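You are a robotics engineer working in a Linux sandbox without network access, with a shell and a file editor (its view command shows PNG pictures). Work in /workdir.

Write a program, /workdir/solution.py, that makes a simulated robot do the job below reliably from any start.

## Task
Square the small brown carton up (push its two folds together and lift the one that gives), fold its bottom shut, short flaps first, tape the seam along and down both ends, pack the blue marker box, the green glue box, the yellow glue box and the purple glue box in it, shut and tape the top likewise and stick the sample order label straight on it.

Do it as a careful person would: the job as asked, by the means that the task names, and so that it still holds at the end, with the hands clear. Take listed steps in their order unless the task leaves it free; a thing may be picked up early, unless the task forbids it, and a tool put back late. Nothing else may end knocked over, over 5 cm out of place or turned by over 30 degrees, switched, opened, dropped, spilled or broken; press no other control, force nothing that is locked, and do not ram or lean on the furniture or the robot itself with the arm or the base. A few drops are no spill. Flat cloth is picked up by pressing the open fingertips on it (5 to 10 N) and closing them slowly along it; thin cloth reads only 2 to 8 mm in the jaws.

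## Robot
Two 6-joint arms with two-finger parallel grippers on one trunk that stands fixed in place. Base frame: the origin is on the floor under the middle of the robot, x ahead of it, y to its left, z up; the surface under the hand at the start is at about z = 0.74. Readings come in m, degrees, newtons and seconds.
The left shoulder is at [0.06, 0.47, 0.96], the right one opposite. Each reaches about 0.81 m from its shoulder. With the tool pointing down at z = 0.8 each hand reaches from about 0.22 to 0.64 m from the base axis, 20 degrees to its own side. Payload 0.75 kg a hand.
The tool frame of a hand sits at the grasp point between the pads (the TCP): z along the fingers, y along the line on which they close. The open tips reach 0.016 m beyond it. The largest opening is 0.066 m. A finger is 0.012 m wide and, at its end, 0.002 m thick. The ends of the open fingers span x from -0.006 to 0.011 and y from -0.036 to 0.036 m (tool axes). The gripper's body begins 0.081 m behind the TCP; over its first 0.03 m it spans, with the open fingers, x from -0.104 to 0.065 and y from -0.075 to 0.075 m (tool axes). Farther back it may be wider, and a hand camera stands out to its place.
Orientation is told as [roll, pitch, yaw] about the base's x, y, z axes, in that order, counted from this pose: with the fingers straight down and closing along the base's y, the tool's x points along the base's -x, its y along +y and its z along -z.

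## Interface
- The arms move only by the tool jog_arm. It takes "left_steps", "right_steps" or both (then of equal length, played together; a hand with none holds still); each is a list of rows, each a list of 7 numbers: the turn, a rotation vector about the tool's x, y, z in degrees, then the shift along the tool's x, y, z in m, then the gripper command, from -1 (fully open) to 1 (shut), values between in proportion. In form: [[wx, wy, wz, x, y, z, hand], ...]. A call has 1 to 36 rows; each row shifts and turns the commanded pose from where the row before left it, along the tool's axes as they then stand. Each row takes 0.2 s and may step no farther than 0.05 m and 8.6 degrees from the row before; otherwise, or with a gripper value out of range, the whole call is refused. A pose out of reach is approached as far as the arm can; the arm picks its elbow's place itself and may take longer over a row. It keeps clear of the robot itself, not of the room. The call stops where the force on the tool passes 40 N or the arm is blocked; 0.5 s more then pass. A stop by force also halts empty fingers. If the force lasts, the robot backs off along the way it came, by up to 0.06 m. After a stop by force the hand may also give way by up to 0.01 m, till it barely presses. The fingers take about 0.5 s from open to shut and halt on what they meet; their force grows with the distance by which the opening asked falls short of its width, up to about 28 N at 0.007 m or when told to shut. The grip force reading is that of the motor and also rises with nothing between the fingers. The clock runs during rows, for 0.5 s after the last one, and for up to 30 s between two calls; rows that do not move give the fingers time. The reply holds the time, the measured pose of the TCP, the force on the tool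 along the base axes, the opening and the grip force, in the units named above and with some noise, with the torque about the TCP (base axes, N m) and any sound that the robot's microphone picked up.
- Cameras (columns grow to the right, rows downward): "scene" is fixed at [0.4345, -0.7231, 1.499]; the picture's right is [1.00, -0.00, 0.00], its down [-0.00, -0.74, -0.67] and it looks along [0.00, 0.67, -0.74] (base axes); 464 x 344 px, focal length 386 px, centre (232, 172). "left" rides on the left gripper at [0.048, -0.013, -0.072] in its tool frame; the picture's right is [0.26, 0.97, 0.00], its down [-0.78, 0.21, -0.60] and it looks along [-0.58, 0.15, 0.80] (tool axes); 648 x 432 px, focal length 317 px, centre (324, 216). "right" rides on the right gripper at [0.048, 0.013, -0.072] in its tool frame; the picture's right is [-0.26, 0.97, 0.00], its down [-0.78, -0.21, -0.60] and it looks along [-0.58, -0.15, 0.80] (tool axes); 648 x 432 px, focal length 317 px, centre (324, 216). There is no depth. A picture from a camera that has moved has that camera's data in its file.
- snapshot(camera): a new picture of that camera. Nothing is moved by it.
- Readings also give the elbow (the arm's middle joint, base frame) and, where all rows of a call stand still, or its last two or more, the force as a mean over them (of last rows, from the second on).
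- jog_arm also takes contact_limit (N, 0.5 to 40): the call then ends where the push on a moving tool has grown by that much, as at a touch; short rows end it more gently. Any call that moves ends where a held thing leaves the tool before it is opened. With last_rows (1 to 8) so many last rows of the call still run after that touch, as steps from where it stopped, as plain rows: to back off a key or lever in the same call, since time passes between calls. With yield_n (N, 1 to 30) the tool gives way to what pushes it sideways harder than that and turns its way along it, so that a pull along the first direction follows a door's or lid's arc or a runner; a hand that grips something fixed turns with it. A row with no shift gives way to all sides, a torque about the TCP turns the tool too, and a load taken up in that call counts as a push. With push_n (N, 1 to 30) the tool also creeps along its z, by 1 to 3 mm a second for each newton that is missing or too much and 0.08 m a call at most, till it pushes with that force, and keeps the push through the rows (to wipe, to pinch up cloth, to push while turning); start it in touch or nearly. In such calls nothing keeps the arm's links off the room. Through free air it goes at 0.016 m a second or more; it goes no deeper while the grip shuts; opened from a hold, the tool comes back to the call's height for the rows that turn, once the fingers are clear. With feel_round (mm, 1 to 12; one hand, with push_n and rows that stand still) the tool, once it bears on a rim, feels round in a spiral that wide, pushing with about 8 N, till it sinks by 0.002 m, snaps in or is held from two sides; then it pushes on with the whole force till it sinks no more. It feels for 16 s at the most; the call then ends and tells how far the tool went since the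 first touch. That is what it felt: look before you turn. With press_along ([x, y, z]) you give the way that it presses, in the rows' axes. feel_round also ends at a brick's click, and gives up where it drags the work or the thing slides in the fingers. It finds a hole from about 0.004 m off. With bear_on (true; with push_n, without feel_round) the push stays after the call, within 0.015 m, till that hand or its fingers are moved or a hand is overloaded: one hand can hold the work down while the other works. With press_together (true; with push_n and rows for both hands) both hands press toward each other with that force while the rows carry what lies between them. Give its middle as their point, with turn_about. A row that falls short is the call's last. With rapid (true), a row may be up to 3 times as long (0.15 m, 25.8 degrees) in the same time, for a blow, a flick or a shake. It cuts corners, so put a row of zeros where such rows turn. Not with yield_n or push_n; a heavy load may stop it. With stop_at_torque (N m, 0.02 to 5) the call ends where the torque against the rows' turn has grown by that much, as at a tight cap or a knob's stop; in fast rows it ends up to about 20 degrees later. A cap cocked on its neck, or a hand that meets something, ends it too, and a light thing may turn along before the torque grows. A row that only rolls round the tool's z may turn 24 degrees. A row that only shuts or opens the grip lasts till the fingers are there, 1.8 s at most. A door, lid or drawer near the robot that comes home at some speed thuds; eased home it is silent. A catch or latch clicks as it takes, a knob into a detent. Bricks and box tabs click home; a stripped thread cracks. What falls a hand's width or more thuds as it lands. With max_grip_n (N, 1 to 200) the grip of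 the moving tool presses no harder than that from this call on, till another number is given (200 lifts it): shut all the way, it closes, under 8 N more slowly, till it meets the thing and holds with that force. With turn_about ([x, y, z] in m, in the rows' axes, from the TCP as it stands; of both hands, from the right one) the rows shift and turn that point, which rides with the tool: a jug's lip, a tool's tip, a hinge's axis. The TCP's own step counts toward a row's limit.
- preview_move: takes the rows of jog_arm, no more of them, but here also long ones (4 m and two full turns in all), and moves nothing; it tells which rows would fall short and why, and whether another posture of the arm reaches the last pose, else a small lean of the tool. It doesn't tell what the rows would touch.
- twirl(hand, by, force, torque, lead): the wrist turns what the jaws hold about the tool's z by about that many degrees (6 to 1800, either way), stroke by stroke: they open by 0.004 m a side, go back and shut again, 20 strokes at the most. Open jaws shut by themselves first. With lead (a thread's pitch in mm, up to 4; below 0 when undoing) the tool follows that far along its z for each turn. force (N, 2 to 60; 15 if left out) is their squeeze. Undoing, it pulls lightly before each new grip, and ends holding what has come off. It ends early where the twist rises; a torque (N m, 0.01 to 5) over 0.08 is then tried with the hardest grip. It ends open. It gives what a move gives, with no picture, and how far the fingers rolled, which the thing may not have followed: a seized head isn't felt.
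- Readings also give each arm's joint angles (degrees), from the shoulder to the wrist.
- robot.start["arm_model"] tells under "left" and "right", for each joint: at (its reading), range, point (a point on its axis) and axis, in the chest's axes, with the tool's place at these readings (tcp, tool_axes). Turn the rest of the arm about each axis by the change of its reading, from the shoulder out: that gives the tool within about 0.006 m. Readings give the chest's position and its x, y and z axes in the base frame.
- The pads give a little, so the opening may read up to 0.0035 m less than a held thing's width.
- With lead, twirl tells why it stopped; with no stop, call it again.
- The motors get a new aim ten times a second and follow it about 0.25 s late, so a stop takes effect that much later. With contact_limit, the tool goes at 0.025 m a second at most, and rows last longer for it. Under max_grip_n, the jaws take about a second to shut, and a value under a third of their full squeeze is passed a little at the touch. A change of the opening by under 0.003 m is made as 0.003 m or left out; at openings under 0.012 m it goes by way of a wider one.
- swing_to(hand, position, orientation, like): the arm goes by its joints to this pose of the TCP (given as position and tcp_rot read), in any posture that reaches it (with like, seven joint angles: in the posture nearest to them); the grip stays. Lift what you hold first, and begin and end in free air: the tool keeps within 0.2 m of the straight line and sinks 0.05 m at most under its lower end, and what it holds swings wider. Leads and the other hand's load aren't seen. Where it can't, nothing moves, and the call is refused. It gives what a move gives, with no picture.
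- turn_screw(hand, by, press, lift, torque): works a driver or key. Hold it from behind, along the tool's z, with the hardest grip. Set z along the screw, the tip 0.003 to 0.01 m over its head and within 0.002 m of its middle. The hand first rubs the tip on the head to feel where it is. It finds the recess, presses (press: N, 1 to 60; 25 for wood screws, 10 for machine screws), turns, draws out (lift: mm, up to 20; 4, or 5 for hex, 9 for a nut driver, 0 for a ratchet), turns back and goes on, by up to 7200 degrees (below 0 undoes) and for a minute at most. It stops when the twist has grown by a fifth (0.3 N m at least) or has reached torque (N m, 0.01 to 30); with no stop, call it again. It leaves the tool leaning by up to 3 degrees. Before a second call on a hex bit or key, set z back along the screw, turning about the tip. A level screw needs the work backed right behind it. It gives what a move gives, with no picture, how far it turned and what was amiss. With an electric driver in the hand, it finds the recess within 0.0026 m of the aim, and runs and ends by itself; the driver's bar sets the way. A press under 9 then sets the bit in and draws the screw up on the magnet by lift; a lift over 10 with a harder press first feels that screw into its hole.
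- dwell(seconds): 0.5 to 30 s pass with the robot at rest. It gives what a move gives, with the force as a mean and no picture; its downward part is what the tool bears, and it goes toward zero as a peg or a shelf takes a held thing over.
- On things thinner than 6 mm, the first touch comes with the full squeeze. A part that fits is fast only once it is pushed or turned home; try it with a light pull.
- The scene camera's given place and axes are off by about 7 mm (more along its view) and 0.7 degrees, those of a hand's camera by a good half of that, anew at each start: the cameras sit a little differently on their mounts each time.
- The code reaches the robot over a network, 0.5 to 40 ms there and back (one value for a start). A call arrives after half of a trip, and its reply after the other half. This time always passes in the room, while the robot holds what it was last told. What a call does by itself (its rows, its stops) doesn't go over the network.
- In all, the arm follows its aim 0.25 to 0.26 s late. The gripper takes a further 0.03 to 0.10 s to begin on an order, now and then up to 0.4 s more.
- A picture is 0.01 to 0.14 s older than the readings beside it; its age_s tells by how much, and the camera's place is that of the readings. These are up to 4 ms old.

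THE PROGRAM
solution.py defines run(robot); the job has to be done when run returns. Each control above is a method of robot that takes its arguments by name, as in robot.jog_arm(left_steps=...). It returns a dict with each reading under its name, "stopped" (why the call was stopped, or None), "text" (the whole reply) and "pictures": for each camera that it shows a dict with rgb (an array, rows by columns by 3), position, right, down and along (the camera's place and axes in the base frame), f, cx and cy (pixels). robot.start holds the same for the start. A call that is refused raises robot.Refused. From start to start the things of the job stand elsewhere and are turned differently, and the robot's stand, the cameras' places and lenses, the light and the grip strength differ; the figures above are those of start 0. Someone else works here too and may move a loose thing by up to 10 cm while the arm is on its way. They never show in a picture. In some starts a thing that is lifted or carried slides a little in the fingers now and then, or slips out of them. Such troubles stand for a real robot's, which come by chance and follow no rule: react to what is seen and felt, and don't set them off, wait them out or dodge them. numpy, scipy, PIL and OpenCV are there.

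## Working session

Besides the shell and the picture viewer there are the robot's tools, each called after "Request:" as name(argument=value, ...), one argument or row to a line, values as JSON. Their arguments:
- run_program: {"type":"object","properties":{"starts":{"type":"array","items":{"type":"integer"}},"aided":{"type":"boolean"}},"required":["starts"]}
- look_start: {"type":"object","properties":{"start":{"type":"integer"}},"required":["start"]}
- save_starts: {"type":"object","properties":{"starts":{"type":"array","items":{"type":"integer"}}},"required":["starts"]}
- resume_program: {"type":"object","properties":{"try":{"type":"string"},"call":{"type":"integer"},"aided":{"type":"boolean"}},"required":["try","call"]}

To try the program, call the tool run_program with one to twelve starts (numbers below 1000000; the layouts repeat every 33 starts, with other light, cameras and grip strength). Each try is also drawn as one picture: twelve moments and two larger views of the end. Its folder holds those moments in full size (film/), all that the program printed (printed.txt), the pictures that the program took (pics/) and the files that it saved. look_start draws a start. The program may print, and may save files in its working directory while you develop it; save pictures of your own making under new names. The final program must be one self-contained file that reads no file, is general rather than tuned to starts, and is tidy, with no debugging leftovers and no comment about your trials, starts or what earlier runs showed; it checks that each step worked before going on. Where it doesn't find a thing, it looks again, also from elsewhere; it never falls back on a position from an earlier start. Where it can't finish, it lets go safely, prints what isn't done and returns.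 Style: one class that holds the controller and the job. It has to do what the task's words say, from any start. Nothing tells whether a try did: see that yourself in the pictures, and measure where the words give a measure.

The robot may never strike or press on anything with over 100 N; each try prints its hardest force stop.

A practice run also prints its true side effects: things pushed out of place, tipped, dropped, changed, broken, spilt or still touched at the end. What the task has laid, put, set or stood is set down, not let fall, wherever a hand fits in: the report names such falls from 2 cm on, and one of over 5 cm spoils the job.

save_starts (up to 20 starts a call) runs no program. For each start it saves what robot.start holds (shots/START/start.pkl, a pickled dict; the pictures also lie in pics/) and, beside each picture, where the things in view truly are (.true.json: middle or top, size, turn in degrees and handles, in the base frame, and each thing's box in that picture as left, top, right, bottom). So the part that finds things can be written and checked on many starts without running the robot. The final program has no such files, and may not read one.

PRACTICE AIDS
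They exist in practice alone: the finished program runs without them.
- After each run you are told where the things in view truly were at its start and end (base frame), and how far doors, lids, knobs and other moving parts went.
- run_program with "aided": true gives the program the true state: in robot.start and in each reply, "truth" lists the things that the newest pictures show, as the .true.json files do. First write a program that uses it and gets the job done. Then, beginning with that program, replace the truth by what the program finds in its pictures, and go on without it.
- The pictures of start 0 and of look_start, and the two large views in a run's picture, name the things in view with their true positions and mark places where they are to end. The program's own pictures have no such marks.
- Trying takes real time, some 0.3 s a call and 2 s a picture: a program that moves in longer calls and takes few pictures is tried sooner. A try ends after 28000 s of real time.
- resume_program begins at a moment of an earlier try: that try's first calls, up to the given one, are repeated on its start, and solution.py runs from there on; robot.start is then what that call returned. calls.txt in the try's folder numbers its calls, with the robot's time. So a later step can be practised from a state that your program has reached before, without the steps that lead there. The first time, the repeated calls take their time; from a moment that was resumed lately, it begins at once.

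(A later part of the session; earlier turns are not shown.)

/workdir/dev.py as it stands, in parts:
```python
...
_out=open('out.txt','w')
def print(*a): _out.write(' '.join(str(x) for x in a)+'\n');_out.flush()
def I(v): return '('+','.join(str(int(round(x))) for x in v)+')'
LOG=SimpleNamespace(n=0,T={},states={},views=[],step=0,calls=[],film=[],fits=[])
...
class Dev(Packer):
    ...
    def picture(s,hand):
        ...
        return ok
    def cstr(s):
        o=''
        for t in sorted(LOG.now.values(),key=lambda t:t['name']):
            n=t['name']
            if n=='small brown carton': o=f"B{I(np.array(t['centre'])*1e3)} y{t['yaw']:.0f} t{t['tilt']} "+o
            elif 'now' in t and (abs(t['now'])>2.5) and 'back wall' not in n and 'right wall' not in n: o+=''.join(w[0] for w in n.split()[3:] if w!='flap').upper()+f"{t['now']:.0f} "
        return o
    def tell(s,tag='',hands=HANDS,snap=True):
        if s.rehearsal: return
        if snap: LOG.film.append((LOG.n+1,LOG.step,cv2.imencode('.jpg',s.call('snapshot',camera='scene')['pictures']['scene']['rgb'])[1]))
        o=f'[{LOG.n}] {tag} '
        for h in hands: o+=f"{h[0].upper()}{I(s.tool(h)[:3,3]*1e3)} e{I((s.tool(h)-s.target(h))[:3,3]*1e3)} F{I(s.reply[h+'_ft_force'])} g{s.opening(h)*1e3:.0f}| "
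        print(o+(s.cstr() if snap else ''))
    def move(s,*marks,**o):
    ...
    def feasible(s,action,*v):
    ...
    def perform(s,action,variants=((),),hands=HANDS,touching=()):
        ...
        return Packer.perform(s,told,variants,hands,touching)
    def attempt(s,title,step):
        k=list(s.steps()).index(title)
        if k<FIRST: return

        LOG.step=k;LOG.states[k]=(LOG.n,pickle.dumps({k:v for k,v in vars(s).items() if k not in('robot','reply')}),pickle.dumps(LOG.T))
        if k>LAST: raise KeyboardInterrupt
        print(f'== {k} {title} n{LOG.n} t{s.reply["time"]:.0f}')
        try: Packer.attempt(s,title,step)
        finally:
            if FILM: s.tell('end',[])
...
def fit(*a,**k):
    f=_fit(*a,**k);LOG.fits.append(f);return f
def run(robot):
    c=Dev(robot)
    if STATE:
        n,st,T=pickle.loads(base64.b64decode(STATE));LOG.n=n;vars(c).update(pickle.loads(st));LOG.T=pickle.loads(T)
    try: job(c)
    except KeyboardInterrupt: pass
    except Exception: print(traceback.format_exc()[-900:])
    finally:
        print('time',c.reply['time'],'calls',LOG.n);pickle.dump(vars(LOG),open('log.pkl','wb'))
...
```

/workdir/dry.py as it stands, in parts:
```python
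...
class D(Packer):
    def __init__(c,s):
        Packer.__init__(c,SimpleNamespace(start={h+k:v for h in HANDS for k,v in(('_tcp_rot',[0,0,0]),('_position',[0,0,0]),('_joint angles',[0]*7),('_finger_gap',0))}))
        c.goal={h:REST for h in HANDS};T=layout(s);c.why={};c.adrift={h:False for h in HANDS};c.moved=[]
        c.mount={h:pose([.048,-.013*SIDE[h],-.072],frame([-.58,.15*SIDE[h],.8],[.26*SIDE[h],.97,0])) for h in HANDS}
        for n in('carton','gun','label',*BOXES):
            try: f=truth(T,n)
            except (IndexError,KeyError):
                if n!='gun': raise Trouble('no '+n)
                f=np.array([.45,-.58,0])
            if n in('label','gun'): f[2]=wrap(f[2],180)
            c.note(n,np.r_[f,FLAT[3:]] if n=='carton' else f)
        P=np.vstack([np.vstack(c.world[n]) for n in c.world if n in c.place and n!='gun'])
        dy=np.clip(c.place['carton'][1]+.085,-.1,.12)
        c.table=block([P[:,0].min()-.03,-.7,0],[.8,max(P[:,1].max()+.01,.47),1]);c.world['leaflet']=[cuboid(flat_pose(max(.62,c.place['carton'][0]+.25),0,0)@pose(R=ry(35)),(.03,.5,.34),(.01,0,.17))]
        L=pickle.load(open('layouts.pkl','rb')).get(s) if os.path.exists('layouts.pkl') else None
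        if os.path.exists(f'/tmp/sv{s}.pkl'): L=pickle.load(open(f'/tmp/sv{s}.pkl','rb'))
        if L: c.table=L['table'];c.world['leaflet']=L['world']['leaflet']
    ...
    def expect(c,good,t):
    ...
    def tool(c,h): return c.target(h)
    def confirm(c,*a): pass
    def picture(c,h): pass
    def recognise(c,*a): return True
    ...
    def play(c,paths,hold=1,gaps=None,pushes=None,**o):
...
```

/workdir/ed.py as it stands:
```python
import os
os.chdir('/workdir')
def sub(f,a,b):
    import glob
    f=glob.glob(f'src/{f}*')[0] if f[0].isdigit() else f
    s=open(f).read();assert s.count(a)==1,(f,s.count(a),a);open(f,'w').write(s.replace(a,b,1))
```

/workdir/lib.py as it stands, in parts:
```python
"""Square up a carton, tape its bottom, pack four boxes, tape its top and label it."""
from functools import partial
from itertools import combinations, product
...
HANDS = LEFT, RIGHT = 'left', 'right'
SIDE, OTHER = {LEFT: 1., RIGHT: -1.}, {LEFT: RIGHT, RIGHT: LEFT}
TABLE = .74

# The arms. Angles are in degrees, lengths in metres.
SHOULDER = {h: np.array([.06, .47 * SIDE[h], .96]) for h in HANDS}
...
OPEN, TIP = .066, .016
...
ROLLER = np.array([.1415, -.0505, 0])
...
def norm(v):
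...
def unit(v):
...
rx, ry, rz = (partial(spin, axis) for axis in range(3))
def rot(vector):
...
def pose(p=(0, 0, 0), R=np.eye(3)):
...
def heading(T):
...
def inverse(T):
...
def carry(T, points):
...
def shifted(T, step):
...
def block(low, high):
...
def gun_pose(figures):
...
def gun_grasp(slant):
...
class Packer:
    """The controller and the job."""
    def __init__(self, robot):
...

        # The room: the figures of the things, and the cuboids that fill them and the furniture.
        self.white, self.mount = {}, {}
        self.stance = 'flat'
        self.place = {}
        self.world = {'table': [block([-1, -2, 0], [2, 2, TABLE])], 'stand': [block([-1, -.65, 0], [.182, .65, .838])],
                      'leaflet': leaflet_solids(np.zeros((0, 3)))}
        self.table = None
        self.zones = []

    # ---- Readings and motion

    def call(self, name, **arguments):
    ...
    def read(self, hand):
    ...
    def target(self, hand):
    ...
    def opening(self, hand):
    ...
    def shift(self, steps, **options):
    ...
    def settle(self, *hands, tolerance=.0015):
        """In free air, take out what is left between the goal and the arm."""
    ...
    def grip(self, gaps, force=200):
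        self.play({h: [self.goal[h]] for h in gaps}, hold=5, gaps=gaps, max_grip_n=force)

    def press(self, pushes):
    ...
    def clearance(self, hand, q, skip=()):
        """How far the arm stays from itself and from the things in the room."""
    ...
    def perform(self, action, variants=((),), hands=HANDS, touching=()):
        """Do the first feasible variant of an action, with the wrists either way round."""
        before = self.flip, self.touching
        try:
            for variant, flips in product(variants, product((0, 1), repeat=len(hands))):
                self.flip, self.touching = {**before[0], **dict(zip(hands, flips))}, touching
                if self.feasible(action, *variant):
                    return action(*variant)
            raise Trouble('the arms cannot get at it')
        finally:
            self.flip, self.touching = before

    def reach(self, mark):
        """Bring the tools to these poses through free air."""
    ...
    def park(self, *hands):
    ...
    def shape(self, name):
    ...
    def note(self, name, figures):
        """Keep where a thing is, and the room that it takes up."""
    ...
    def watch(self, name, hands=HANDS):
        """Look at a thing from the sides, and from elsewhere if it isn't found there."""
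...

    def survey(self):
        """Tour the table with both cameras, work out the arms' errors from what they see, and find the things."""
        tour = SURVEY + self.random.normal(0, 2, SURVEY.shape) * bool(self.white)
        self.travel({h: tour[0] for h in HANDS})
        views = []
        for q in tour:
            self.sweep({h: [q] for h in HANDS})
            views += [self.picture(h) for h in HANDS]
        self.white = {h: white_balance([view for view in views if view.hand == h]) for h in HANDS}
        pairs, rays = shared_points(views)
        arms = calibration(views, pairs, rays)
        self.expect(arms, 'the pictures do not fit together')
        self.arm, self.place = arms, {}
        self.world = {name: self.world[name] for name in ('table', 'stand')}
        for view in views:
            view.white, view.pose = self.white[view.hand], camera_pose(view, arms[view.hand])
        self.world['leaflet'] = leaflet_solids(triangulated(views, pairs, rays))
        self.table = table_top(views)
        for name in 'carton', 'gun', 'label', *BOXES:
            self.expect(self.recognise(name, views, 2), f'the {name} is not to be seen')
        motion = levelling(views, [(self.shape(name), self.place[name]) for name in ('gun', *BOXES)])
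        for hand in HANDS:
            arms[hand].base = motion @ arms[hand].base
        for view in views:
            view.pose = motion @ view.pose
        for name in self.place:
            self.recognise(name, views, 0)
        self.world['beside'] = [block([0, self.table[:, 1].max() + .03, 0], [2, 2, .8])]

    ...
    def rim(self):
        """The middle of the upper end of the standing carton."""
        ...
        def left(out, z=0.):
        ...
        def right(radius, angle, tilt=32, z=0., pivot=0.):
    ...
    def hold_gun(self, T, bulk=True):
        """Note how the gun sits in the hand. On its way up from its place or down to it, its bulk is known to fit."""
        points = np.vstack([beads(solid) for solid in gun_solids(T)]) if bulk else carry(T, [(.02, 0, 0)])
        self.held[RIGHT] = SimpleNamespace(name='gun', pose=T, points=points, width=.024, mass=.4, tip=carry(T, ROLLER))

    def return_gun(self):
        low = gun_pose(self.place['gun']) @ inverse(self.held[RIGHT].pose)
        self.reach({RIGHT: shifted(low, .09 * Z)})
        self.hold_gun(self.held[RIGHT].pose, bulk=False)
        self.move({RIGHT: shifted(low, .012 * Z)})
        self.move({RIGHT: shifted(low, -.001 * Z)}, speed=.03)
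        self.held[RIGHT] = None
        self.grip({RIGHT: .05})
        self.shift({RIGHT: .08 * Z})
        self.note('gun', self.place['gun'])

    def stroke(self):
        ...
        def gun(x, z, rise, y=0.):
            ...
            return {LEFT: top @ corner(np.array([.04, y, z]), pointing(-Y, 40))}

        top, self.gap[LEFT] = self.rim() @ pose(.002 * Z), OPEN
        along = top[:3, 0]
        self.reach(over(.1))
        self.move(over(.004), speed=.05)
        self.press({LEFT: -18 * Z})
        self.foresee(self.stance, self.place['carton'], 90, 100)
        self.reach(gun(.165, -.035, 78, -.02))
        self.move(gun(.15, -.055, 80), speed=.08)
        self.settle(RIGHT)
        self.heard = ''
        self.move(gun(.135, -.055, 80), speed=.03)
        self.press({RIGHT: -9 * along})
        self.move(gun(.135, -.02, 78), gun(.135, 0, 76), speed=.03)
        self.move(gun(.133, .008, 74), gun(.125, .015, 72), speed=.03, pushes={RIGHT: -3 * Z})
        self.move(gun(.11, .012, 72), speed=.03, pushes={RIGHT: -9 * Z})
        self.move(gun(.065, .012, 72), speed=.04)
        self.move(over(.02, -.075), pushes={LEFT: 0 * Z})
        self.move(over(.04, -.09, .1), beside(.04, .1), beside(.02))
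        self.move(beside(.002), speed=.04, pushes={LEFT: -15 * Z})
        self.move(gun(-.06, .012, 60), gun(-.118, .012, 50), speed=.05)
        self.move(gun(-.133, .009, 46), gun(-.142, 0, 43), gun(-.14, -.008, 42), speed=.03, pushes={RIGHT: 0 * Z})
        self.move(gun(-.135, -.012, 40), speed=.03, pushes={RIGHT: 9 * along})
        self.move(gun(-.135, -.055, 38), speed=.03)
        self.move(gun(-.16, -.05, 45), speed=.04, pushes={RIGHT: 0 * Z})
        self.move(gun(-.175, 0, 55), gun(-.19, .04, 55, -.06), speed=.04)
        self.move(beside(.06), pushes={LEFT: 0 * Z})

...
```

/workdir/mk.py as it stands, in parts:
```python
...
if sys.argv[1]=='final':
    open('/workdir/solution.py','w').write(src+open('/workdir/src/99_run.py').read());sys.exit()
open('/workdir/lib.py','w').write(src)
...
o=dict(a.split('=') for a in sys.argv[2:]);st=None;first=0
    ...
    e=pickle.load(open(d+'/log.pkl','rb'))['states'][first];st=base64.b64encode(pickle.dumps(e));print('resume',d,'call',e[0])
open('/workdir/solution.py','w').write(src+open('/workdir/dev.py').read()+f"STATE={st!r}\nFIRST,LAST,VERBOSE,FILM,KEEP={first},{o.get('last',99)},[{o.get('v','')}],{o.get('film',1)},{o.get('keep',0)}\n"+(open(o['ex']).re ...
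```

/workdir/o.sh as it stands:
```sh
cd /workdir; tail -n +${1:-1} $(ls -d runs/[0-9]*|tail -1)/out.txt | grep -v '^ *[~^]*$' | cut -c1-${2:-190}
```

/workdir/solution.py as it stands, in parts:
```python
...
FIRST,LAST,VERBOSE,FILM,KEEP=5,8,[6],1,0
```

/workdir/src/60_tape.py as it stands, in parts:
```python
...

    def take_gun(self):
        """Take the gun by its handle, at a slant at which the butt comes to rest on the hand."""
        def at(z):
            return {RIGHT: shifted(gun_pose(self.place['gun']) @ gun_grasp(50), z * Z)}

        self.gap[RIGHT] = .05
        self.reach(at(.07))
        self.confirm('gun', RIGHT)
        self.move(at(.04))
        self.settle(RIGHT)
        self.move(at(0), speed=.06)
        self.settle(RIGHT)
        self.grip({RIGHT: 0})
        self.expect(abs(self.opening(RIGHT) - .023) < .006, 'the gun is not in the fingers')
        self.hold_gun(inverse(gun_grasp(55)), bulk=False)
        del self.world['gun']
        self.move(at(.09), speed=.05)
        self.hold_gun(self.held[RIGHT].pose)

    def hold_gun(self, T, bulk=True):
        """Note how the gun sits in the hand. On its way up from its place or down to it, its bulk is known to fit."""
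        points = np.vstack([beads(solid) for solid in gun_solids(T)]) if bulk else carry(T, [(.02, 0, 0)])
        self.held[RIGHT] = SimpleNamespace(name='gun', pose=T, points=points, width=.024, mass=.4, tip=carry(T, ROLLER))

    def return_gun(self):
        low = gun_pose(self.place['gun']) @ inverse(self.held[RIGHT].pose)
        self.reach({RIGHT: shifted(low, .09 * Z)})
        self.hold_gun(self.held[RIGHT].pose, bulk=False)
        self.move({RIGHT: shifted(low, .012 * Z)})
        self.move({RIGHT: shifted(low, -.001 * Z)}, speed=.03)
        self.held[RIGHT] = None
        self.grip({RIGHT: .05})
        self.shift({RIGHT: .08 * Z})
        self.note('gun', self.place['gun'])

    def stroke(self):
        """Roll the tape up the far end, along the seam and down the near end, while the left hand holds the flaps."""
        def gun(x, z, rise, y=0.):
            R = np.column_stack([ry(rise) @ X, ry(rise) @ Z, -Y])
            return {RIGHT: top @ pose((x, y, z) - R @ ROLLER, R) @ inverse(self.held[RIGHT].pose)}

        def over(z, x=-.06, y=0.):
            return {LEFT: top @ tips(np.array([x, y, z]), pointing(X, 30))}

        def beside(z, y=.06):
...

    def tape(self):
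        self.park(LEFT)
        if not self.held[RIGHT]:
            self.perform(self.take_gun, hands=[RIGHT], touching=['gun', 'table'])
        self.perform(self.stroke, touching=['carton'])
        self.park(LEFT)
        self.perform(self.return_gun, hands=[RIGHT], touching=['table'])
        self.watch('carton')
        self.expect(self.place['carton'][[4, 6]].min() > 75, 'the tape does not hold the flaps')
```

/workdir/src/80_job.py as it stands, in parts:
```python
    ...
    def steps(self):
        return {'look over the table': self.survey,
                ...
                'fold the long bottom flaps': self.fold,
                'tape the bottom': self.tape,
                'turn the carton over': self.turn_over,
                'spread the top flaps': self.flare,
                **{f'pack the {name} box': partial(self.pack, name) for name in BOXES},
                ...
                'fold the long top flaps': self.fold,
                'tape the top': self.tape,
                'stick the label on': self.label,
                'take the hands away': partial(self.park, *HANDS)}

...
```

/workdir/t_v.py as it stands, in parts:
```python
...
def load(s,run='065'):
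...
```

View /workdir/v/a.png

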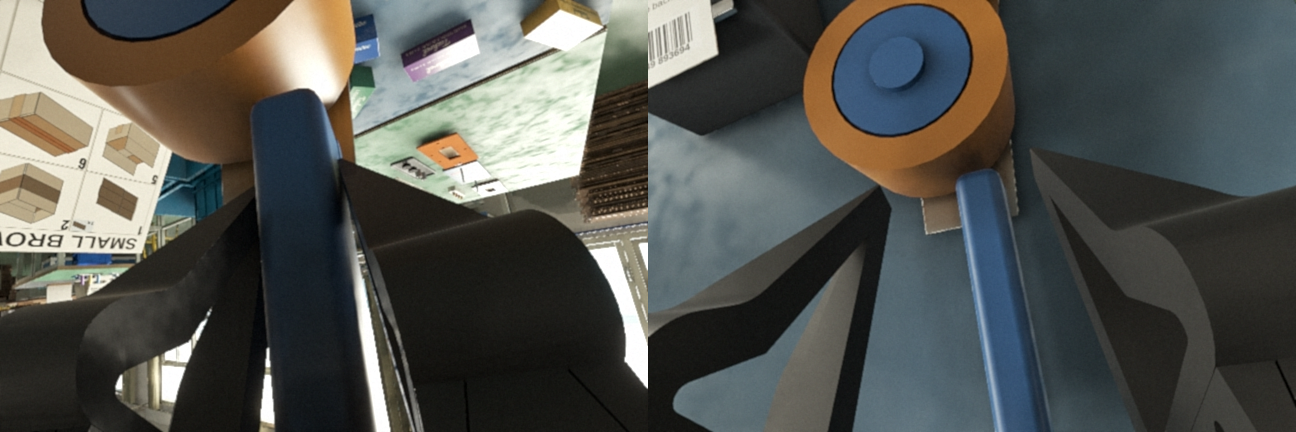

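```bash
cd /workdir && python3 - <<'E'
from ed import *
sub('30','''    def survey(self):''','''    def inspect(self, hand):
        """See that a thing is still in the hand, and how it sits there now."""
        def moved(f):
            return pose(f[:3], rot(f[3:]))

        if not self.rehearsal:
            held, T = self.held[hand], self.tool(hand)
            self.expect(abs(self.opening(hand) - held.width) < .007, f'the {held.name} is no longer in the fingers')
            found = fit([self.picture(hand)], lambda f: held.shape(T @ moved(f) @ held.pose), np.zeros(6),
                        np.array([.008, .0005, .006, .5, 6, .5]), .015)
            if found.share > .6 and found.count > 30:
                held.pose, held.points = moved(found.figures) @ held.pose, carry(moved(found.figures), held.points)

    def survey(self):''')
sub('60',"""SimpleNamespace(name='gun', pose=T, points=points, width=.024, mass=.4, tip=carry(T, ROLLER))""",
"""SimpleNamespace(name='gun', shape=gun_parts, pose=T, points=points, width=.024, mass=.4,
                                           tip=carry(T, ROLLER))""")
sub('60','''        low = gun_pose(self.place['gun']) @ inverse(self.held[RIGHT].pose)''','''        low = gun_pose(self.place['gun']) @ gun_grasp(50)''')
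sub('60','''        self.move({RIGHT: shifted(low, .012 * Z)})
        self.move({RIGHT: shifted(low, -.001 * Z)}, speed=.03)''','''        self.move({RIGHT: shifted(low, .03 * Z)})
        self.move({RIGHT: low}, speed=.03)''')
sub('60','''        self.reach(gun(.165, -.035, 78, -.02))
''','''        self.reach(gun(.165, -.035, 78, -.02))
        self.inspect(RIGHT)
''')
sub('60','''        self.press({RIGHT: -9 * along})
        self.move(gun(.135, -.02, 78), gun(.135, 0, 76), speed=.03)
        self.move(gun(.133, .008, 74), gun(.125, .015, 72), speed=.03, pushes={RIGHT: -3 * Z})
        self.move(gun(.11, .012, 72), speed=.03, pushes={RIGHT: -9 * Z})
        self.move(gun(.065, .012, 72), speed=.04)
''','''        self.press({RIGHT: 4 * Z - 9 * along})
        self.move(gun(.135, -.02, 78), gun(.135, 0, 76), speed=.03)
        self.move(gun(.135, .012, 74), gun(.131, .022, 72), speed=.03, pushes={RIGHT: 4 * Z})
        self.settle(RIGHT, tolerance=.003)
        self.move(gun(.11, .022, 72), speed=.03, pushes={RIGHT: -2 * along})
        self.move(gun(.108, .012, 72), speed=.02, pushes={RIGHT: -9 * Z - 3 * along})
        self.move(gun(.055, .012, 72), speed=.04)
        self.press({RIGHT: -11 * Z})
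''')
sub('60','''        self.move(gun(-.06, .012, 60), gun(-.118, .012, 50), speed=.05)
        self.move(gun(-.133, .009, 46), gun(-.142, 0, 43), gun(-.14, -.008, 42), speed=.03, pushes={RIGHT: 0 * Z})
        self.move(gun(-.135, -.012, 40), speed=.03, pushes={RIGHT: 9 * along})
''','''        self.move(gun(-.06, .012, 60), gun(-.12, .012, 50), speed=.05, pushes={RIGHT: -9 * Z - 4 * along})
        self.move(gun(-.143, .01, 45), speed=.03, pushes={RIGHT: -4 * along})
        self.settle(RIGHT, tolerance=.003)
        self.move(gun(-.143, -.014, 42), speed=.03, pushes={RIGHT: -3 * Z})
        self.move(gun(-.135, -.016, 40), speed=.02, pushes={RIGHT: 9 * along - 3 * Z})
''')
sub('dev.py','''        print(o+(s.cstr() if snap else ''))''','''        if snap and getattr(s.held[RIGHT],'name','')=='gun' and RIGHT in hands and 'blue tape gun' in LOG.now:
            t=LOG.now['blue tape gun'];T=s.tool(RIGHT);y=T[:3,1]*np.sign(s.held[RIGHT].pose[1,1]);d=np.array(t['centre'])-t['handles'][0];x=unit(d-y*(d@y))
            G=pose(t['centre'],np.c_[x,y,np.cross(x,y)])@pose(R=rz(np.degrees(np.arcsin(d@y/norm(d))-np.arcsin(.017/norm(d)))));W=inverse(s.rim()@pose(.002*Z))
            o+='roller'+I(carry(W@G,ROLLER)*1e3)+' model'+I(carry(W@T@s.held[RIGHT].pose,ROLLER)*1e3)+' '
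        print(o+(s.cstr() if snap else ''))''')
sub('dev.py','''    def cstr(s):''','''    def inspect(s,h):
        LOG.fits=[];Packer.inspect(s,h)
        for f in LOG.fits: print('  inspect',LOG.n,I(f.figures*[1e3,1e3,1e3,1,1,1]),'%.2f %d'%(f.share,f.count),'doubt',I(f.doubt*[1e4,1e4,1e4,10,10,10]))
    def cstr(s):''')
sub('dry.py','''    def confirm(c,*a): pass''','''    def confirm(c,*a): pass
    def inspect(c,*a): pass''')
E
python3 mk.py lib && OMP_NUM_THREADS=1 python3 dry.py 26 && python3 mk.py dev from=070:6 last=8 v=6
```

```text
26 [  0.49  -0.13 -84.  ]->[  0.45  -0.06 -91.  ] y(0.38,0.46,-90) g(0.36,0.46,-90) b(0.36,0.44,-90) ok 9s
resume /workdir/runs/070_start26 call 173
```

Request:
resume_program(
  try="070_start26",
  call=173,
  aided=true,
)

```text
start 26: the program ran to its end; ended at 278 s after 15 calls; force stops 0; side effects: none; picture: runs/071_start26/film.png
truly, at the start (base frame, m): small brown carton middle [0.478, -0.049, 0.742], turned -84.0 degrees; blue marker box middle [0.68, 0.209, 0.76], turned -24.0 degrees; small brown carton inside top [0.433, -0.054, 0.828], turned -84.0 degrees; green glue box middle [0.718, 0.331, 0.761], turned 36.0 degrees; yellow glue box middle [0.544, 0.165, 0.754], turned -94.0 degrees; purple glue box middle [0.562, 0.355, 0.754], turned -4.0 degrees; sample order label middle [0.636, -0.388, 0.815], turned -79.0 degrees; small brown carton left bottom flap middle [0.385, -0.024, 0.749], turned to 0.0 degrees (shut 90.0, open 0.0); small brown carton front bottom flap middle [0.385, -0.059, 0.742], turned to 0.0 degrees (shut 90.0, open 0.0); small brown carton back bottom flap middle [0.402, -0.228, 0.752], turned to 0.0 degrees (shut 90.0, open 0.0); small brown carton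 left wall middle [0.474, -0.015, 0.749], turned to 2.0 degrees (shut 90.0, open 0.0); small brown carton back wall middle [0.496, -0.218, 0.752], turned to 178.0 degrees (shut 90.0, open 0.0); small brown carton left top flap middle [0.564, -0.005, 0.749], turned to 0.0 degrees (shut 90.0, open 0.0); small brown carton front top flap middle [0.571, -0.04, 0.742], turned to 0.0 degrees (shut 90.0, open 0.0); small brown carton back top flap middle [0.589, -0.209, 0.752], turned to 0.0 degrees (shut 90.0, open 0.0)
truly, at the end (base frame, m): small brown carton middle [0.349, -0.069, 0.876], turned -24.0 degrees; blue marker box middle [0.68, 0.209, 0.76], turned -24.0 degrees; small brown carton inside top [0.385, 0.01, 0.921], turned -24.0 degrees; green glue box middle [0.718, 0.331, 0.761], turned 36.0 degrees; yellow glue box middle [0.382, 0.457, 0.754], turned 90.0 degrees; purple glue box middle [0.562, 0.355, 0.754], turned -4.0 degrees; sample order label middle [0.636, -0.388, 0.815], turned -79.0 degrees; blue tape gun middle [0.526, -0.525, 0.769], turned -9.0 degrees; label feeder middle [0.661, -0.383, 0.777], turned -79.0 degrees; small brown carton back bottom flap middle [0.413, 0.056, 0.954], turned to 51.8 degrees (shut 90.0, open 0.0); small brown carton back wall middle [0.427, 0.087, 0.876], turned to 92.3 degrees (shut 90.0, open 0.0); small brown carton left bottom flap middle [0.314, 0.041, 0.912], turned to 104.8 degrees (shut 90.0, open 0.0); small brown carton left wall middle [0.277, 0.059, 0.876], turned to 87.7 degrees (shut 90.0, open 0.0)
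truly, parts that move: small brown carton left bottom flap turns from 90 (shut) to 0 (open) degrees: 0 at the start, 0 to 115.1 on the way, 104.8 at the end; small brown carton front bottom flap turns from 90 (shut) to 0 (open) degrees: 0 at the start, 0 to 90.7 on the way, 51.9 at the end; small brown carton back bottom flap turns from 90 (shut) to 0 (open) degrees: 0 at the start, 0 to 90.6 on the way, 51.8 at the end; small brown carton left wall turns from 90 (shut) to 0 (open) degrees: 2 at the start, 2 to 87.8 on the way, 87.7 at the end; small brown carton back wall turns from 90 (shut) to 0 (open) degrees: 178 at the start, 92.2 to 178 on the way, 92.3 at the end; small brown carton left top flap turns from 90 (shut) to 0 (open) degrees: 0 at the start, 0 to 0.8 on the way, 0.8 at the end; small brown carton front top flap turns from 90 (shut) to 0 (open) degrees: 0 at the start, 0 to 3 on the way, 2.1 at the end; small brown carton back top flap turns from 90 (shut) to 0 (open) degrees: 0 at the start, -0.5 to 0.9 on the way, 0.3 at the end
```

```bash
/workdir/o.sh 7
```

```text
[187]  R(482,-544,853) e(0,0,0) F(1,0,1) g0| roller(504,-437,-161) model(512,-403,-90) B(349,-69,876) y-24 t90 BB52 LB105 LW88 
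[188] end B(349,-69,876) y-24 t90 BB52 LB105 LW88 
', 'table'])
  File "solution.py", line 1548, in perform
    return Packer.perform(s,told,variants,hands,touching)
  File "solution.py", line 787, in perform
    return action(*variant)
  File "solution.py", line 1547, in told
    return action(*v)
  File "solution.py", line 1329, in take_gun
    self.move(at(.09), speed=.05)
  File "solution.py", line 1539, in move
    try: Packer.move(s,*marks,**o)
  File "solution.py", line 686, in move
    self.play(paths, **options)
  File "solution.py", line 662, in play
    raise Trouble(stopped)
<run_path>.Trouble: stopped in row 9 (right hand): the held thing left the tool; the commanded pose is now the measured one
time 278.0 calls 188
```

```bash
cd /workdir && ./o.sh | head -7; python3 film.py 071 178-187 3 1.0; python3 - <<'E'
import pickle,lib
L=pickle.load(open('/workdir/runs/071_start26/log.pkl','rb'))
for n,name,r,g in L['calls'][6:]: print(n,name,r['time'],r['right_position'],r['right_finger_gap'],r['right_grasp_force'],r['right_ft_force'],r['right_wrist_torque'],r.get('stopped'))
E
tail -16 runs/071*/calls.txt | cut -c1-200
```

```text
== 6 tape the bottom n173 t258
  do take_gun [] [0]
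  see 176 gun  (535,-528,2) moved(0,3,-1) err(1,4,0) 0.78 240
[178]  R(479,-546,804) e(-2,0,-2) F(1,0,3) g50| B(349,-69,876) y-24 t90 BB52 LB105 LW88 
[181]  R(481,-545,765) e(0,1,-1) F(-3,1,4) g50| B(349,-69,876) y-24 t90 BB52 LB105 LW88 
STOP 186 stopped in row 9 (right hand): the held thing left the tool; the commanded pose is now the measured one
[187]  R(482,-544,853) e(0,0,0) F(1,0,1) g0| roller(504,-437,-161) model(512,-403,-90) B(349,-69,876) y-24 t90 BB52 LB105 LW88 
180 jog_arm 270.5 [0.4788, -0.5571, 0.7644] 0.05 0.0 [-3.2, 1.1, 3.9] [0.0, 0.16, 0.01] None
181 snapshot 270.5 [0.4788, -0.5571, 0.7644] 0.05 0.0 [-3.2, 1.1, 3.9] [0.0, 0.16, 0.01] None
182 jog_arm 271.4 [0.48, -0.5598, 0.7672] 0.05 0.0 [-0.7, 0.8, -4.1] [-0.02, -0.03, 0.02] None
183 jog_arm 272.4 [0.4766, -0.559, 0.7643] 0.05 0.1 [1.9, -0.1, 1.3] [0.0, 0.03, 0.02] None
184 jog_arm 273.4 [0.4791, -0.5589, 0.7656] 0.05 0.1 [-1.6, -0.2, -3.4] [0.02, -0.02, 0.01] None
185 jog_arm 275.3 [0.4795, -0.5589, 0.766] 0.0216 33.1 [-1.0, -0.1, -0.1] [-0.12, -0.08, 0.0] None
186 jog_arm 278.0 [0.4806, -0.5544, 0.8524] 0.0 25.7 [1.4, 0.5, 1.3] [-0.04, 0.12, -0.09] stopped in row 9 (right hand): the held thing left the tool; the commanded pose is now the measured one
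187 snapshot 278.0 [0.4806, -0.5544, 0.8524] 0.0 25.7 [1.4, 0.5, 1.3] [-0.04, 0.12, -0.09] stopped in row 9 (right hand): the held thing left the tool; the commanded pose is now the measured one
188 snapshot 278.0 [0.4806, -0.5544, 0.8524] 0.0 25.7 [1.4, 0.5, 1.3] [-0.04, 0.12, -0.09] stopped in row 9 (right hand): the held thing left the tool; the commanded pose is now the measured one
173 257.6 s snapshot
174 261.1 s jog_arm
175 266.8 s jog_arm
176 266.8 s snapshot
177 268.1 s jog_arm
178 268.1 s snapshot
179 269.0 s jog_arm
180 270.5 s jog_arm
181 270.5 s snapshot
182 271.4 s jog_arm
183 272.4 s jog_arm
184 273.4 s jog_arm
185 275.3 s jog_arm
186 278.0 s jog_arm
187 278.0 s snapshot
188 278.0 s snapshot
```

View /workdir/v/a.png

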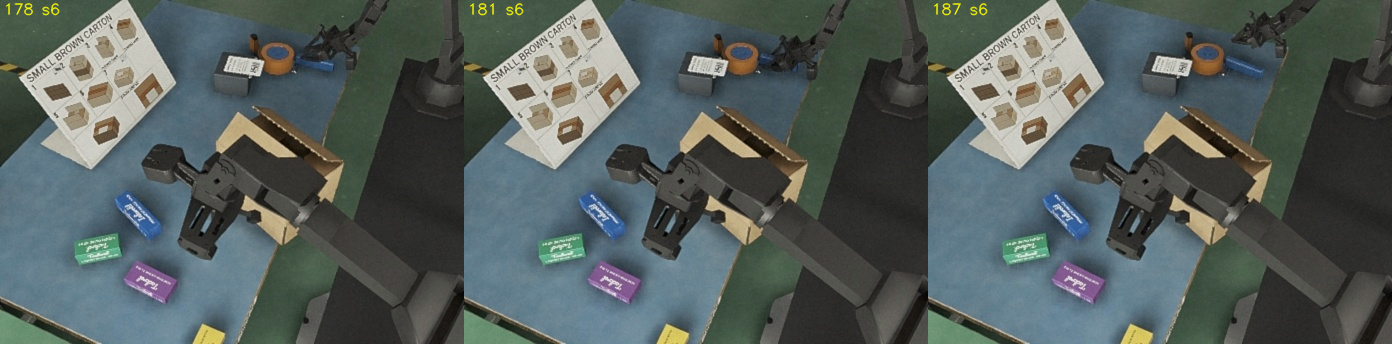

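```bash
cd /workdir && python3 - <<'E'
from ed import *
s=open('src/80_job.py').read()
s=s[:s.index('    def attempt(')]+'''    def withdraw(self):
        """Take the hands off the work. What has slipped out of them lies somewhere below."""
        for hand, held in self.held.items():
            self.push[hand] = np.zeros(3)
            if held and abs(self.opening(hand) - held.width) > .007:
                T, self.held[hand] = self.tool(hand) @ held.pose, None
                self.note(held.name, [*T[:2, 3], heading(T)])
                self.doubtful.add(held.name)
        for hand in HANDS:
            with suppress(Trouble):
                self.grip({hand: 0 if self.held[hand] else max(self.gap[hand], min(OPEN, self.opening(hand) + .02))}, None)
        for hand, (back, up) in product(HANDS, ((.02, .015), (0, .04), (0, .04))):
            if self.clearance(hand, self.goal[hand]) < .06:
                with suppress(Trouble):
                    self.shift({hand: up * Z - back * self.target(hand)[:3, 2]}, speed=.06)

    def attempt(self, title, step):
        """Do a step. After trouble, take the hands away, look again at the things concerned and start it over."""
        self.doubtful = set()
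        for self.tries in range(TRIES):
            try:
                for name in sorted(self.doubtful & set(self.place) & set(self.world)):
                    self.watch(name)
                step()
                return True
            except (Trouble, self.robot.Refused) as trouble:
                print(f'Trying to {title}: {trouble}')
                self.withdraw()
        return False

    def give_up(self):
        """Put down what the hands hold, and take them away."""
        for step in self.return_gun, partial(self.park, *HANDS):
            self.attempt('clear up', step)

    def work(self):
        steps = self.steps()
        for k, (title, step) in enumerate(steps.items()):
            if not self.attempt(title, step):
                self.give_up()
                print('Not done:', '; '.join(list(steps)[k:]))
                return
        print('The carton is packed, taped and labelled.')
'''
s=s.replace("""                'tape the bottom': self.tape,
""","""                'tape the bottom': self.tape,
                'put the gun down': self.return_gun,
""").replace("""                'tape the top': self.tape,
""","""                'tape the top': self.tape,
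                'put the gun back': self.return_gun,
""")
open('src/80_job.py','w').write(s)
open('src/99_run.py','w').write('''

def run(robot):
    Packer(robot).work()
''')
sub('00','from functools','from contextlib import suppress\nfrom functools')
sub('00','TABLE = .74\n','TABLE = .74\nTRIES = 5\n')
sub('10','''        self.zones = []
''','''        self.zones = []
        self.home = {}
        self.doubtful = set()
''')
sub('10','''        self.play({h: [self.goal[h]] for h in gaps}, hold=5, gaps=gaps, max_grip_n=force)''','''        self.play({h: [self.goal[h]] for h in gaps}, hold=5, gaps=gaps, **{'max_grip_n': force} if force else {})''')
sub('20','''                if self.feasible(action, *variant):
                    return''','''                if self.feasible(action, *variant):
                    self.doubtful = self.doubtful | set(touching)
                    return''')
sub('30','''        self.world['beside']''','''        self.home = dict(self.place)
        self.world['beside']''')
s=open('src/60_tape.py').read()
a=s.index('    def take_gun(');b=s.index('    def hold_gun(')
s=s[:a]+'''    def take_gun(self):
        """Take the gun by its handle, at a slant at which the butt comes to rest on the hand."""
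        def action(slant):
            def at(z):
                return {RIGHT: shifted(gun_pose(self.place['gun']) @ gun_grasp(slant), z * Z)}

            self.gap[RIGHT] = .05
            self.reach(at(.07))
            self.confirm('gun', RIGHT)
            self.move(at(.04))
            self.settle(RIGHT)
            self.move(at(0), speed=.06)
            self.settle(RIGHT)
            self.grip({RIGHT: 0})
            self.expect(abs(self.opening(RIGHT) - .023) < .006, 'the gun is not in the fingers')
            self.hold_gun(inverse(gun_grasp(55)), bulk=False)
            del self.world['gun']
            self.move(at(.09), speed=.05)
            self.hold_gun(self.held[RIGHT].pose)

        if not self.held[RIGHT]:
            self.perform(action, [(50,), (42,), (34,)], [RIGHT], ['gun', 'table'])

'''+s[b:]
a=s.index('    def return_gun(');b=s.index('    def stroke(')
s=s[:a]+'''    def return_gun(self):
        """Lay the gun down where it was at the start."""
        def action(slant, farther):
            low = shifted(gun_pose(self.home['gun']) @ gun_grasp(slant), farther * X)
            self.reach({RIGHT: shifted(low, .1 * Z)})
            self.hold_gun(self.held[RIGHT].pose, bulk=False)
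            self.move({RIGHT: shifted(low, .035 * Z)})
            self.move({RIGHT: low}, speed=.03)
            self.held[RIGHT] = None
            self.note('gun', self.home['gun'] + farther * X)
            self.grip({RIGHT: .05})
            self.shift({RIGHT: .07 * Z})
            self.confirm('gun', RIGHT)

        if self.held[RIGHT] or norm((self.place['gun'] - self.home['gun']) * [1, 1, .002]) > .04:
            self.take_gun()
            self.park(LEFT)
            self.perform(action, product((50, 42), (0, .015, .028)), [RIGHT], ['gun', 'table'])

'''+s[b:]
a=s.index('    def tape(')
s=s[:a]+'''    def tape(self):
        self.park(LEFT)
        self.take_gun()
        self.perform(self.stroke, touching=['carton'])
        self.park(RIGHT)
        self.watch('carton', [LEFT])
        self.expect(self.place['carton'][[4, 6]].min() > 75, 'the tape does not hold the flaps')
'''
open('src/60_tape.py','w').write(s)
sub('dry.py',"c.table=block(","c.home=dict(c.place);c.table=block(")
sub('dev.py',"        if k<FIRST: return\n","        if k<FIRST: return True\n")
sub('dev.py',"        k=list(s.steps()).index(title)\n","        if title not in s.steps(): return Packer.attempt(s,title,step)\n        k=list(s.steps()).index(title)\n")
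sub('dev.py',"        try: Packer.attempt(s,title,step)","        try: return Packer.attempt(s,title,step)")
sub('dev.py',"LOG.T=pickle.loads(T)","LOG.T=pickle.loads(T);c.home=c.home or dict(c.place)")
sub('dev.py',"def print(*a): _out.write(' '.join(str(x) for x in a)+'\\n')","def print(*a): _out.write(' '.join(str(x) for x in a)[:400 if 'Trying' not in a[0] else 130]+'\\n')")
sub('dev.py',"print(traceback.format_exc()[-900:])","_out.write(traceback.format_exc()[-700:])")
sub('mk.py',"{o.get('keep',0)}\\n\"","{o.get('keep',0)}\\nTRIES={o.get('tries',3)}\\n\"")
E
python3 mk.py lib && OMP_NUM_THREADS=1 python3 dry.py 26 && python3 mk.py dev from=070:6 last=9 v=6
```

```text
26 [  0.49  -0.13 -84.  ]->[  0.45  -0.06 -91.  ] y(0.38,0.46,-90) g(0.36,0.46,-90) b(0.36,0.44,-90) ok 8s
resume /workdir/runs/070_start26 call 173
```

Request:
resume_program(
  try="070_start26",
  call=173,
  aided=true,
)

```text
start 26: the program crashed; ended at 354 s after 65 calls; force stops 0; side effects: sample gun is still touched; picture: runs/072_start26/film.png
truly, at the start (base frame, m): small brown carton middle [0.478, -0.049, 0.742], turned -84.0 degrees; blue marker box middle [0.68, 0.209, 0.76], turned -24.0 degrees; small brown carton inside top [0.433, -0.054, 0.828], turned -84.0 degrees; green glue box middle [0.718, 0.331, 0.761], turned 36.0 degrees; yellow glue box middle [0.544, 0.165, 0.754], turned -94.0 degrees; purple glue box middle [0.562, 0.355, 0.754], turned -4.0 degrees; sample order label middle [0.636, -0.388, 0.815], turned -79.0 degrees; small brown carton left bottom flap middle [0.385, -0.024, 0.749], turned to 0.0 degrees (shut 90.0, open 0.0); small brown carton front bottom flap middle [0.385, -0.059, 0.742], turned to 0.0 degrees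 (shut 90.0, open 0.0); small brown carton back bottom flap middle [0.402, -0.228, 0.752], turned to 0.0 degrees (shut 90.0, open 0.0); small brown carton left wall middle [0.474, -0.015, 0.749], turned to 2.0 degrees (shut 90.0, open 0.0); small brown carton back wall middle [0.496, -0.218, 0.752], turned to 178.0 degrees (shut 90.0, open 0.0); small brown carton left top flap middle [0.564, -0.005, 0.749], turned to 0.0 degrees (shut 90.0, open 0.0); small brown carton front top flap middle [0.571, -0.04, 0.742], turned to 0.0 degrees (shut 90.0, open 0.0); small brown carton back top flap middle [0.589, -0.209, 0.752], turned to 0.0 degrees (shut 90.0, open 0.0)
truly, at the end (base frame, m): small brown carton middle [0.349, -0.067, 0.876], turned -25.0 degrees; blue marker box middle [0.68, 0.209, 0.76], turned -24.0 degrees; small brown carton inside top [0.385, 0.012, 0.921], turned -25.0 degrees; green glue box middle [0.718, 0.331, 0.761], turned 36.0 degrees; yellow glue box middle [0.382, 0.457, 0.754], turned 90.0 degrees; purple glue box middle [0.562, 0.355, 0.754], turned -4.0 degrees; sample order label middle [0.636, -0.388, 0.815], turned -79.0 degrees; blue tape gun middle [0.361, -0.407, 1.087], turned 165.0 degrees; small brown carton back bottom flap middle [0.41, 0.048, 0.927], turned to 90.6 degrees (shut 90.0, open 0.0); small brown carton left bottom flap middle [0.315, 0.042, 0.912], turned to 104.7 degrees (shut 90.0, open 0.0); small brown carton back wall middle [0.427, 0.088, 0.876], turned to 92.3 degrees (shut 90.0, open 0.0); small brown carton left wall middle [0.278, 0.061, 0.876], turned to 87.7 degrees (shut 90.0, open 0.0); small brown carton front bottom flap middle [0.367, -0.028, 0.927], turned to 90.5 degrees (shut 90.0, open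 0.0); small brown carton right bottom flap middle [0.462, -0.022, 0.912], turned to 104.9 degrees (shut 90.0, open 0.0); small brown carton back top flap middle [0.427, 0.087, 0.783], turned to 0.8 degrees (shut 90.0, open 0.0); small brown carton left top flap middle [0.278, 0.061, 0.787], turned to 0.8 degrees (shut 90.0, open 0.0)
truly, parts that move: small brown carton left bottom flap turns from 90 (shut) to 0 (open) degrees: 0 at the start, 0 to 104.8 on the way, 104.7 at the end; small brown carton front bottom flap turns from 90 (shut) to 0 (open) degrees: 0 at the start, 0 to 90.6 on the way, 90.5 at the end; small brown carton back bottom flap turns from 90 (shut) to 0 (open) degrees: 0 at the start, 0 to 90.6 on the way, 90.6 at the end; small brown carton left wall turns from 90 (shut) to 0 (open) degrees: 2 at the start, 2 to 87.7 on the way, 87.7 at the end; small brown carton back wall turns from 90 (shut) to 0 (open) degrees: 178 at the start, 92.3 to 178 on the way, 92.3 at the end; small brown carton left top flap turns from 90 (shut) to 0 (open) degrees: 0 at the start, 0 to 0.8 on the way, 0.8 at the end; small brown carton front top flap turns from 90 (shut) to 0 (open) degrees: 0 at the start, 0 to 2.1 on the way, 2.1 at the end; small brown carton back top flap turns from 90 (shut) to 0 (open) degrees: 0 at the start, -0.5 to 2.4 on the way, 0.8 at the end
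Traceback (most recent call last):
  File "solution.py", line 1626, in run
    print('time',c.reply['time'],'calls',LOG.n);pickle.dump(vars(LOG),open('log.pkl','wb'))
                                                ~~~~~~~~~~~^^^^^^^^^^^^^^^^^^^^^^^^^^^^^^^^
_pickle.PicklingError: Can't pickle <function gun_parts at 0x7f4c724ad260>: import of module '<run_path>' failed
```

```bash
/workdir/o.sh 3 | sed 's/LB105 //; s/RB105 //; s/LW88 //'
```

```text
  see 176 gun  (535,-528,2) moved(0,3,-1) err(1,4,0) 0.78 240
[178]  R(479,-546,805) e(-2,1,-1) F(1,0,3) g50| B(349,-69,876) y-24 t90 BB52 
[182]  R(479,-548,765) e(-1,-1,-1) F(-2,1,3) g50| B(349,-69,876) y-24 t90 BB52 
[186]  R(479,-546,853) e(-1,0,-3) F(0,-1,-8) g22| roller(510,-406,-86) model(511,-407,-93) B(349,-69,876) y-24 t90 BB52 
  do stroke [] [0, 0]
[189]  L(325,40,958) e(0,-2,10) F(0,0,9) g65| B(350,-68,876) y-24 t90 BB80 FB79 
  inspect 193 (-2,0,3,0,9,0) 0.35 78 doubt (14,5,20,5,21,5)
[195]  R(522,-48,1073) e(-1,1,-1) F(-4,-4,-6) g22| roller(150,-12,-57) model(148,0,-56) B(348,-66,877) y-24 t90 BB91 FB91 
[198]  R(511,-41,1064) e(2,1,-10) F(10,7,0) g22| roller(138,-11,-65) model(135,-1,-65) B(348,-66,877) y-24 t90 BB91 FB91 
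    200 heard: rip, rip
[201]  R(489,-30,1135) e(-8,6,6) F(-3,-9,-7) g22| roller(132,-4,4) model(119,7,5) B(348,-66,877) y-24 t90 BB91 FB91 
[203]  R(482,-27,1147) e(1,1,-2) F(3,3,-4) g22| roller(137,-8,19) model(131,3,20) B(348,-66,877) y-24 t90 BB91 FB91 
[205]  R(460,-15,1142) e(-2,5,-7) F(2,2,-3) g22| roller(107,-8,13) model(103,3,15) B(348,-66,877) y-24 t90 BB91 FB91 
[207]  R(455,-16,1140) e(-5,3,0) F(6,7,8) g22| roller(103,-9,11) model(99,1,12) B(350,-65,876) y-25 t90 BB91 FB91 
    208 heard: rip, rip
[209]  R(408,7,1140) e(-4,3,0) F(6,7,8) g22| roller(51,-8,10) model(47,3,12) B(350,-65,876) y-25 t90 BB91 FB91 
[212]  L(312,48,961) e(0,1,-3) F(2,-5,-1) g66| B(350,-65,876) y-25 t90 BB91 FB91 
[214]  L(453,64,957) e(-3,1,-1) F(-4,2,0) g66| B(350,-66,876) y-25 t90 BB91 FB91 
[216]  L(453,62,947) e(-3,-1,6) F(4,0,23) g66| B(348,-69,876) y-25 t90 BB91 FB91 
    217 heard: rip, rip, rip, rip
[218]  R(177,113,1099) e(-12,4,-15) F(0,-11,-8) g22| roller(-138,-13,-9) model(-142,-3,-8) B(348,-69,876) y-25 t90 BB91 FB90 
[220]  R(146,127,1100) e(-9,2,-3) F(1,-11,-7) g22| roller(-154,-11,3) model(-157,0,4) B(348,-69,876) y-25 t90 BB91 FB90 
[224]  R(150,129,1063) e(3,1,-9) F(0,5,-2) g22| roller(-136,-9,-23) model(-140,0,-22) B(348,-69,876) y-25 t90 BB91 FB90 
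    225 heard: rip
[226]  R(155,128,1056) e(5,1,-10) F(-5,10,-4) g22| roller(-133,-10,-32) model(-127,-1,-23) B(348,-69,876) y-25 t90 BB91 FB90 
    227 heard: rip
[228]  R(153,126,1020) e(8,-3,-3) F(-5,4,-1) g22| roller(-134,-12,-68) model(-124,-4,-55) B(348,-69,876) y-25 t90 BB91 FB90 
[230]  R(144,131,1035) e(5,0,-8) F(0,1,-7) g22| roller(-164,-10,-67) model(-153,-1,-56) B(348,-69,876) y-25 t90 BB91 FB90 
    231 heard: snap
[232]  R(113,80,1142) e(-1,3,-8) F(-2,11,1) g22| roller(-204,-68,23) model(-191,-59,32) B(348,-69,876) y-25 t90 BB91 FB90 
[234]  L(456,63,995) e(0,0,-4) F(4,-1,-1) g66| B(349,-67,876) y-25 t90 BB91 FB90 
  see 237 carton  (387,13,-25,89,88,100,87,100) moved(0,0,0) err(-1,2,0) 0.98 206
[238] end B(349,-67,876) y-25 t90 BB91 FB90 
 recent call last):
  File "solution.py", line 1622, in run
    try: job(c)
  File "solution.py", line 1627, in job
    def job(c): c.work()
  File "solution.py", line 1531, in work
    if not self.attempt(title, step):
  File "solution.py", line 1609, in attempt
    LOG.step=k;LOG.states[k]=(LOG.n,pickle.dumps({k:v for k,v in vars(s).items() if k not in('robot','reply')}),pickle.dumps(LOG.T))
_pickle.PicklingError: Can't pickle <function gun_parts at 0x7f4c724ad260>: import of module '<run_path>' failed
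time 353.6 calls 238
```

```bash
cd /workdir && cat t_y.py | head -30; python3 - <<'E'
import glob,cv2,numpy as np
f=sorted(glob.glob('/workdir/runs/072*/pics/*right.png'))[-1:]+sorted(glob.glob('/workdir/runs/072*/pics/*left.png'))[-1:]
print(f)
cv2.imwrite('/workdir/v/a.png',np.hstack([cv2.imread(x) for x in f]))
E
```

```text
from t_v import *
def wire(im,v,solids,col):
    for c in solids:
        for a,b in combinations(range(8),2):
            if a^b in(1,2,4):
                P=np.linspace(c[a],c[b],60);p=project(v,P);p=p[p[:,2]>.03]
                for q,r in zip(p,p[1:]): cv2.line(im,tuple(np.int32(q[:2]*4)),tuple(np.int32(r[:2]*4)),col,1,cv2.LINE_AA,2)
    return im
if __name__=='__main__':
    s=20;V,T,A=pickle.load(open(f'/tmp/cal{s}.pkl','rb'));S=pickle.load(open(f'/tmp/sv{s}.pkl','rb'));print(S['place'],S['table'][0])
    W=[wire(v.rgb.copy(),v,S['world']['gun']+S['world']['feeder']+[block([0,-.6,.7],[.2,.6,.83])],(255,0,0)) for v in V if v.hand==RIGHT]
    mont([W[i] for i in(0,1,2,3,5,6)],'v/a.png',3,.75)
['/workdir/runs/072_start26/pics/227_right.png', '/workdir/runs/072_start26/pics/272_left.png']
```

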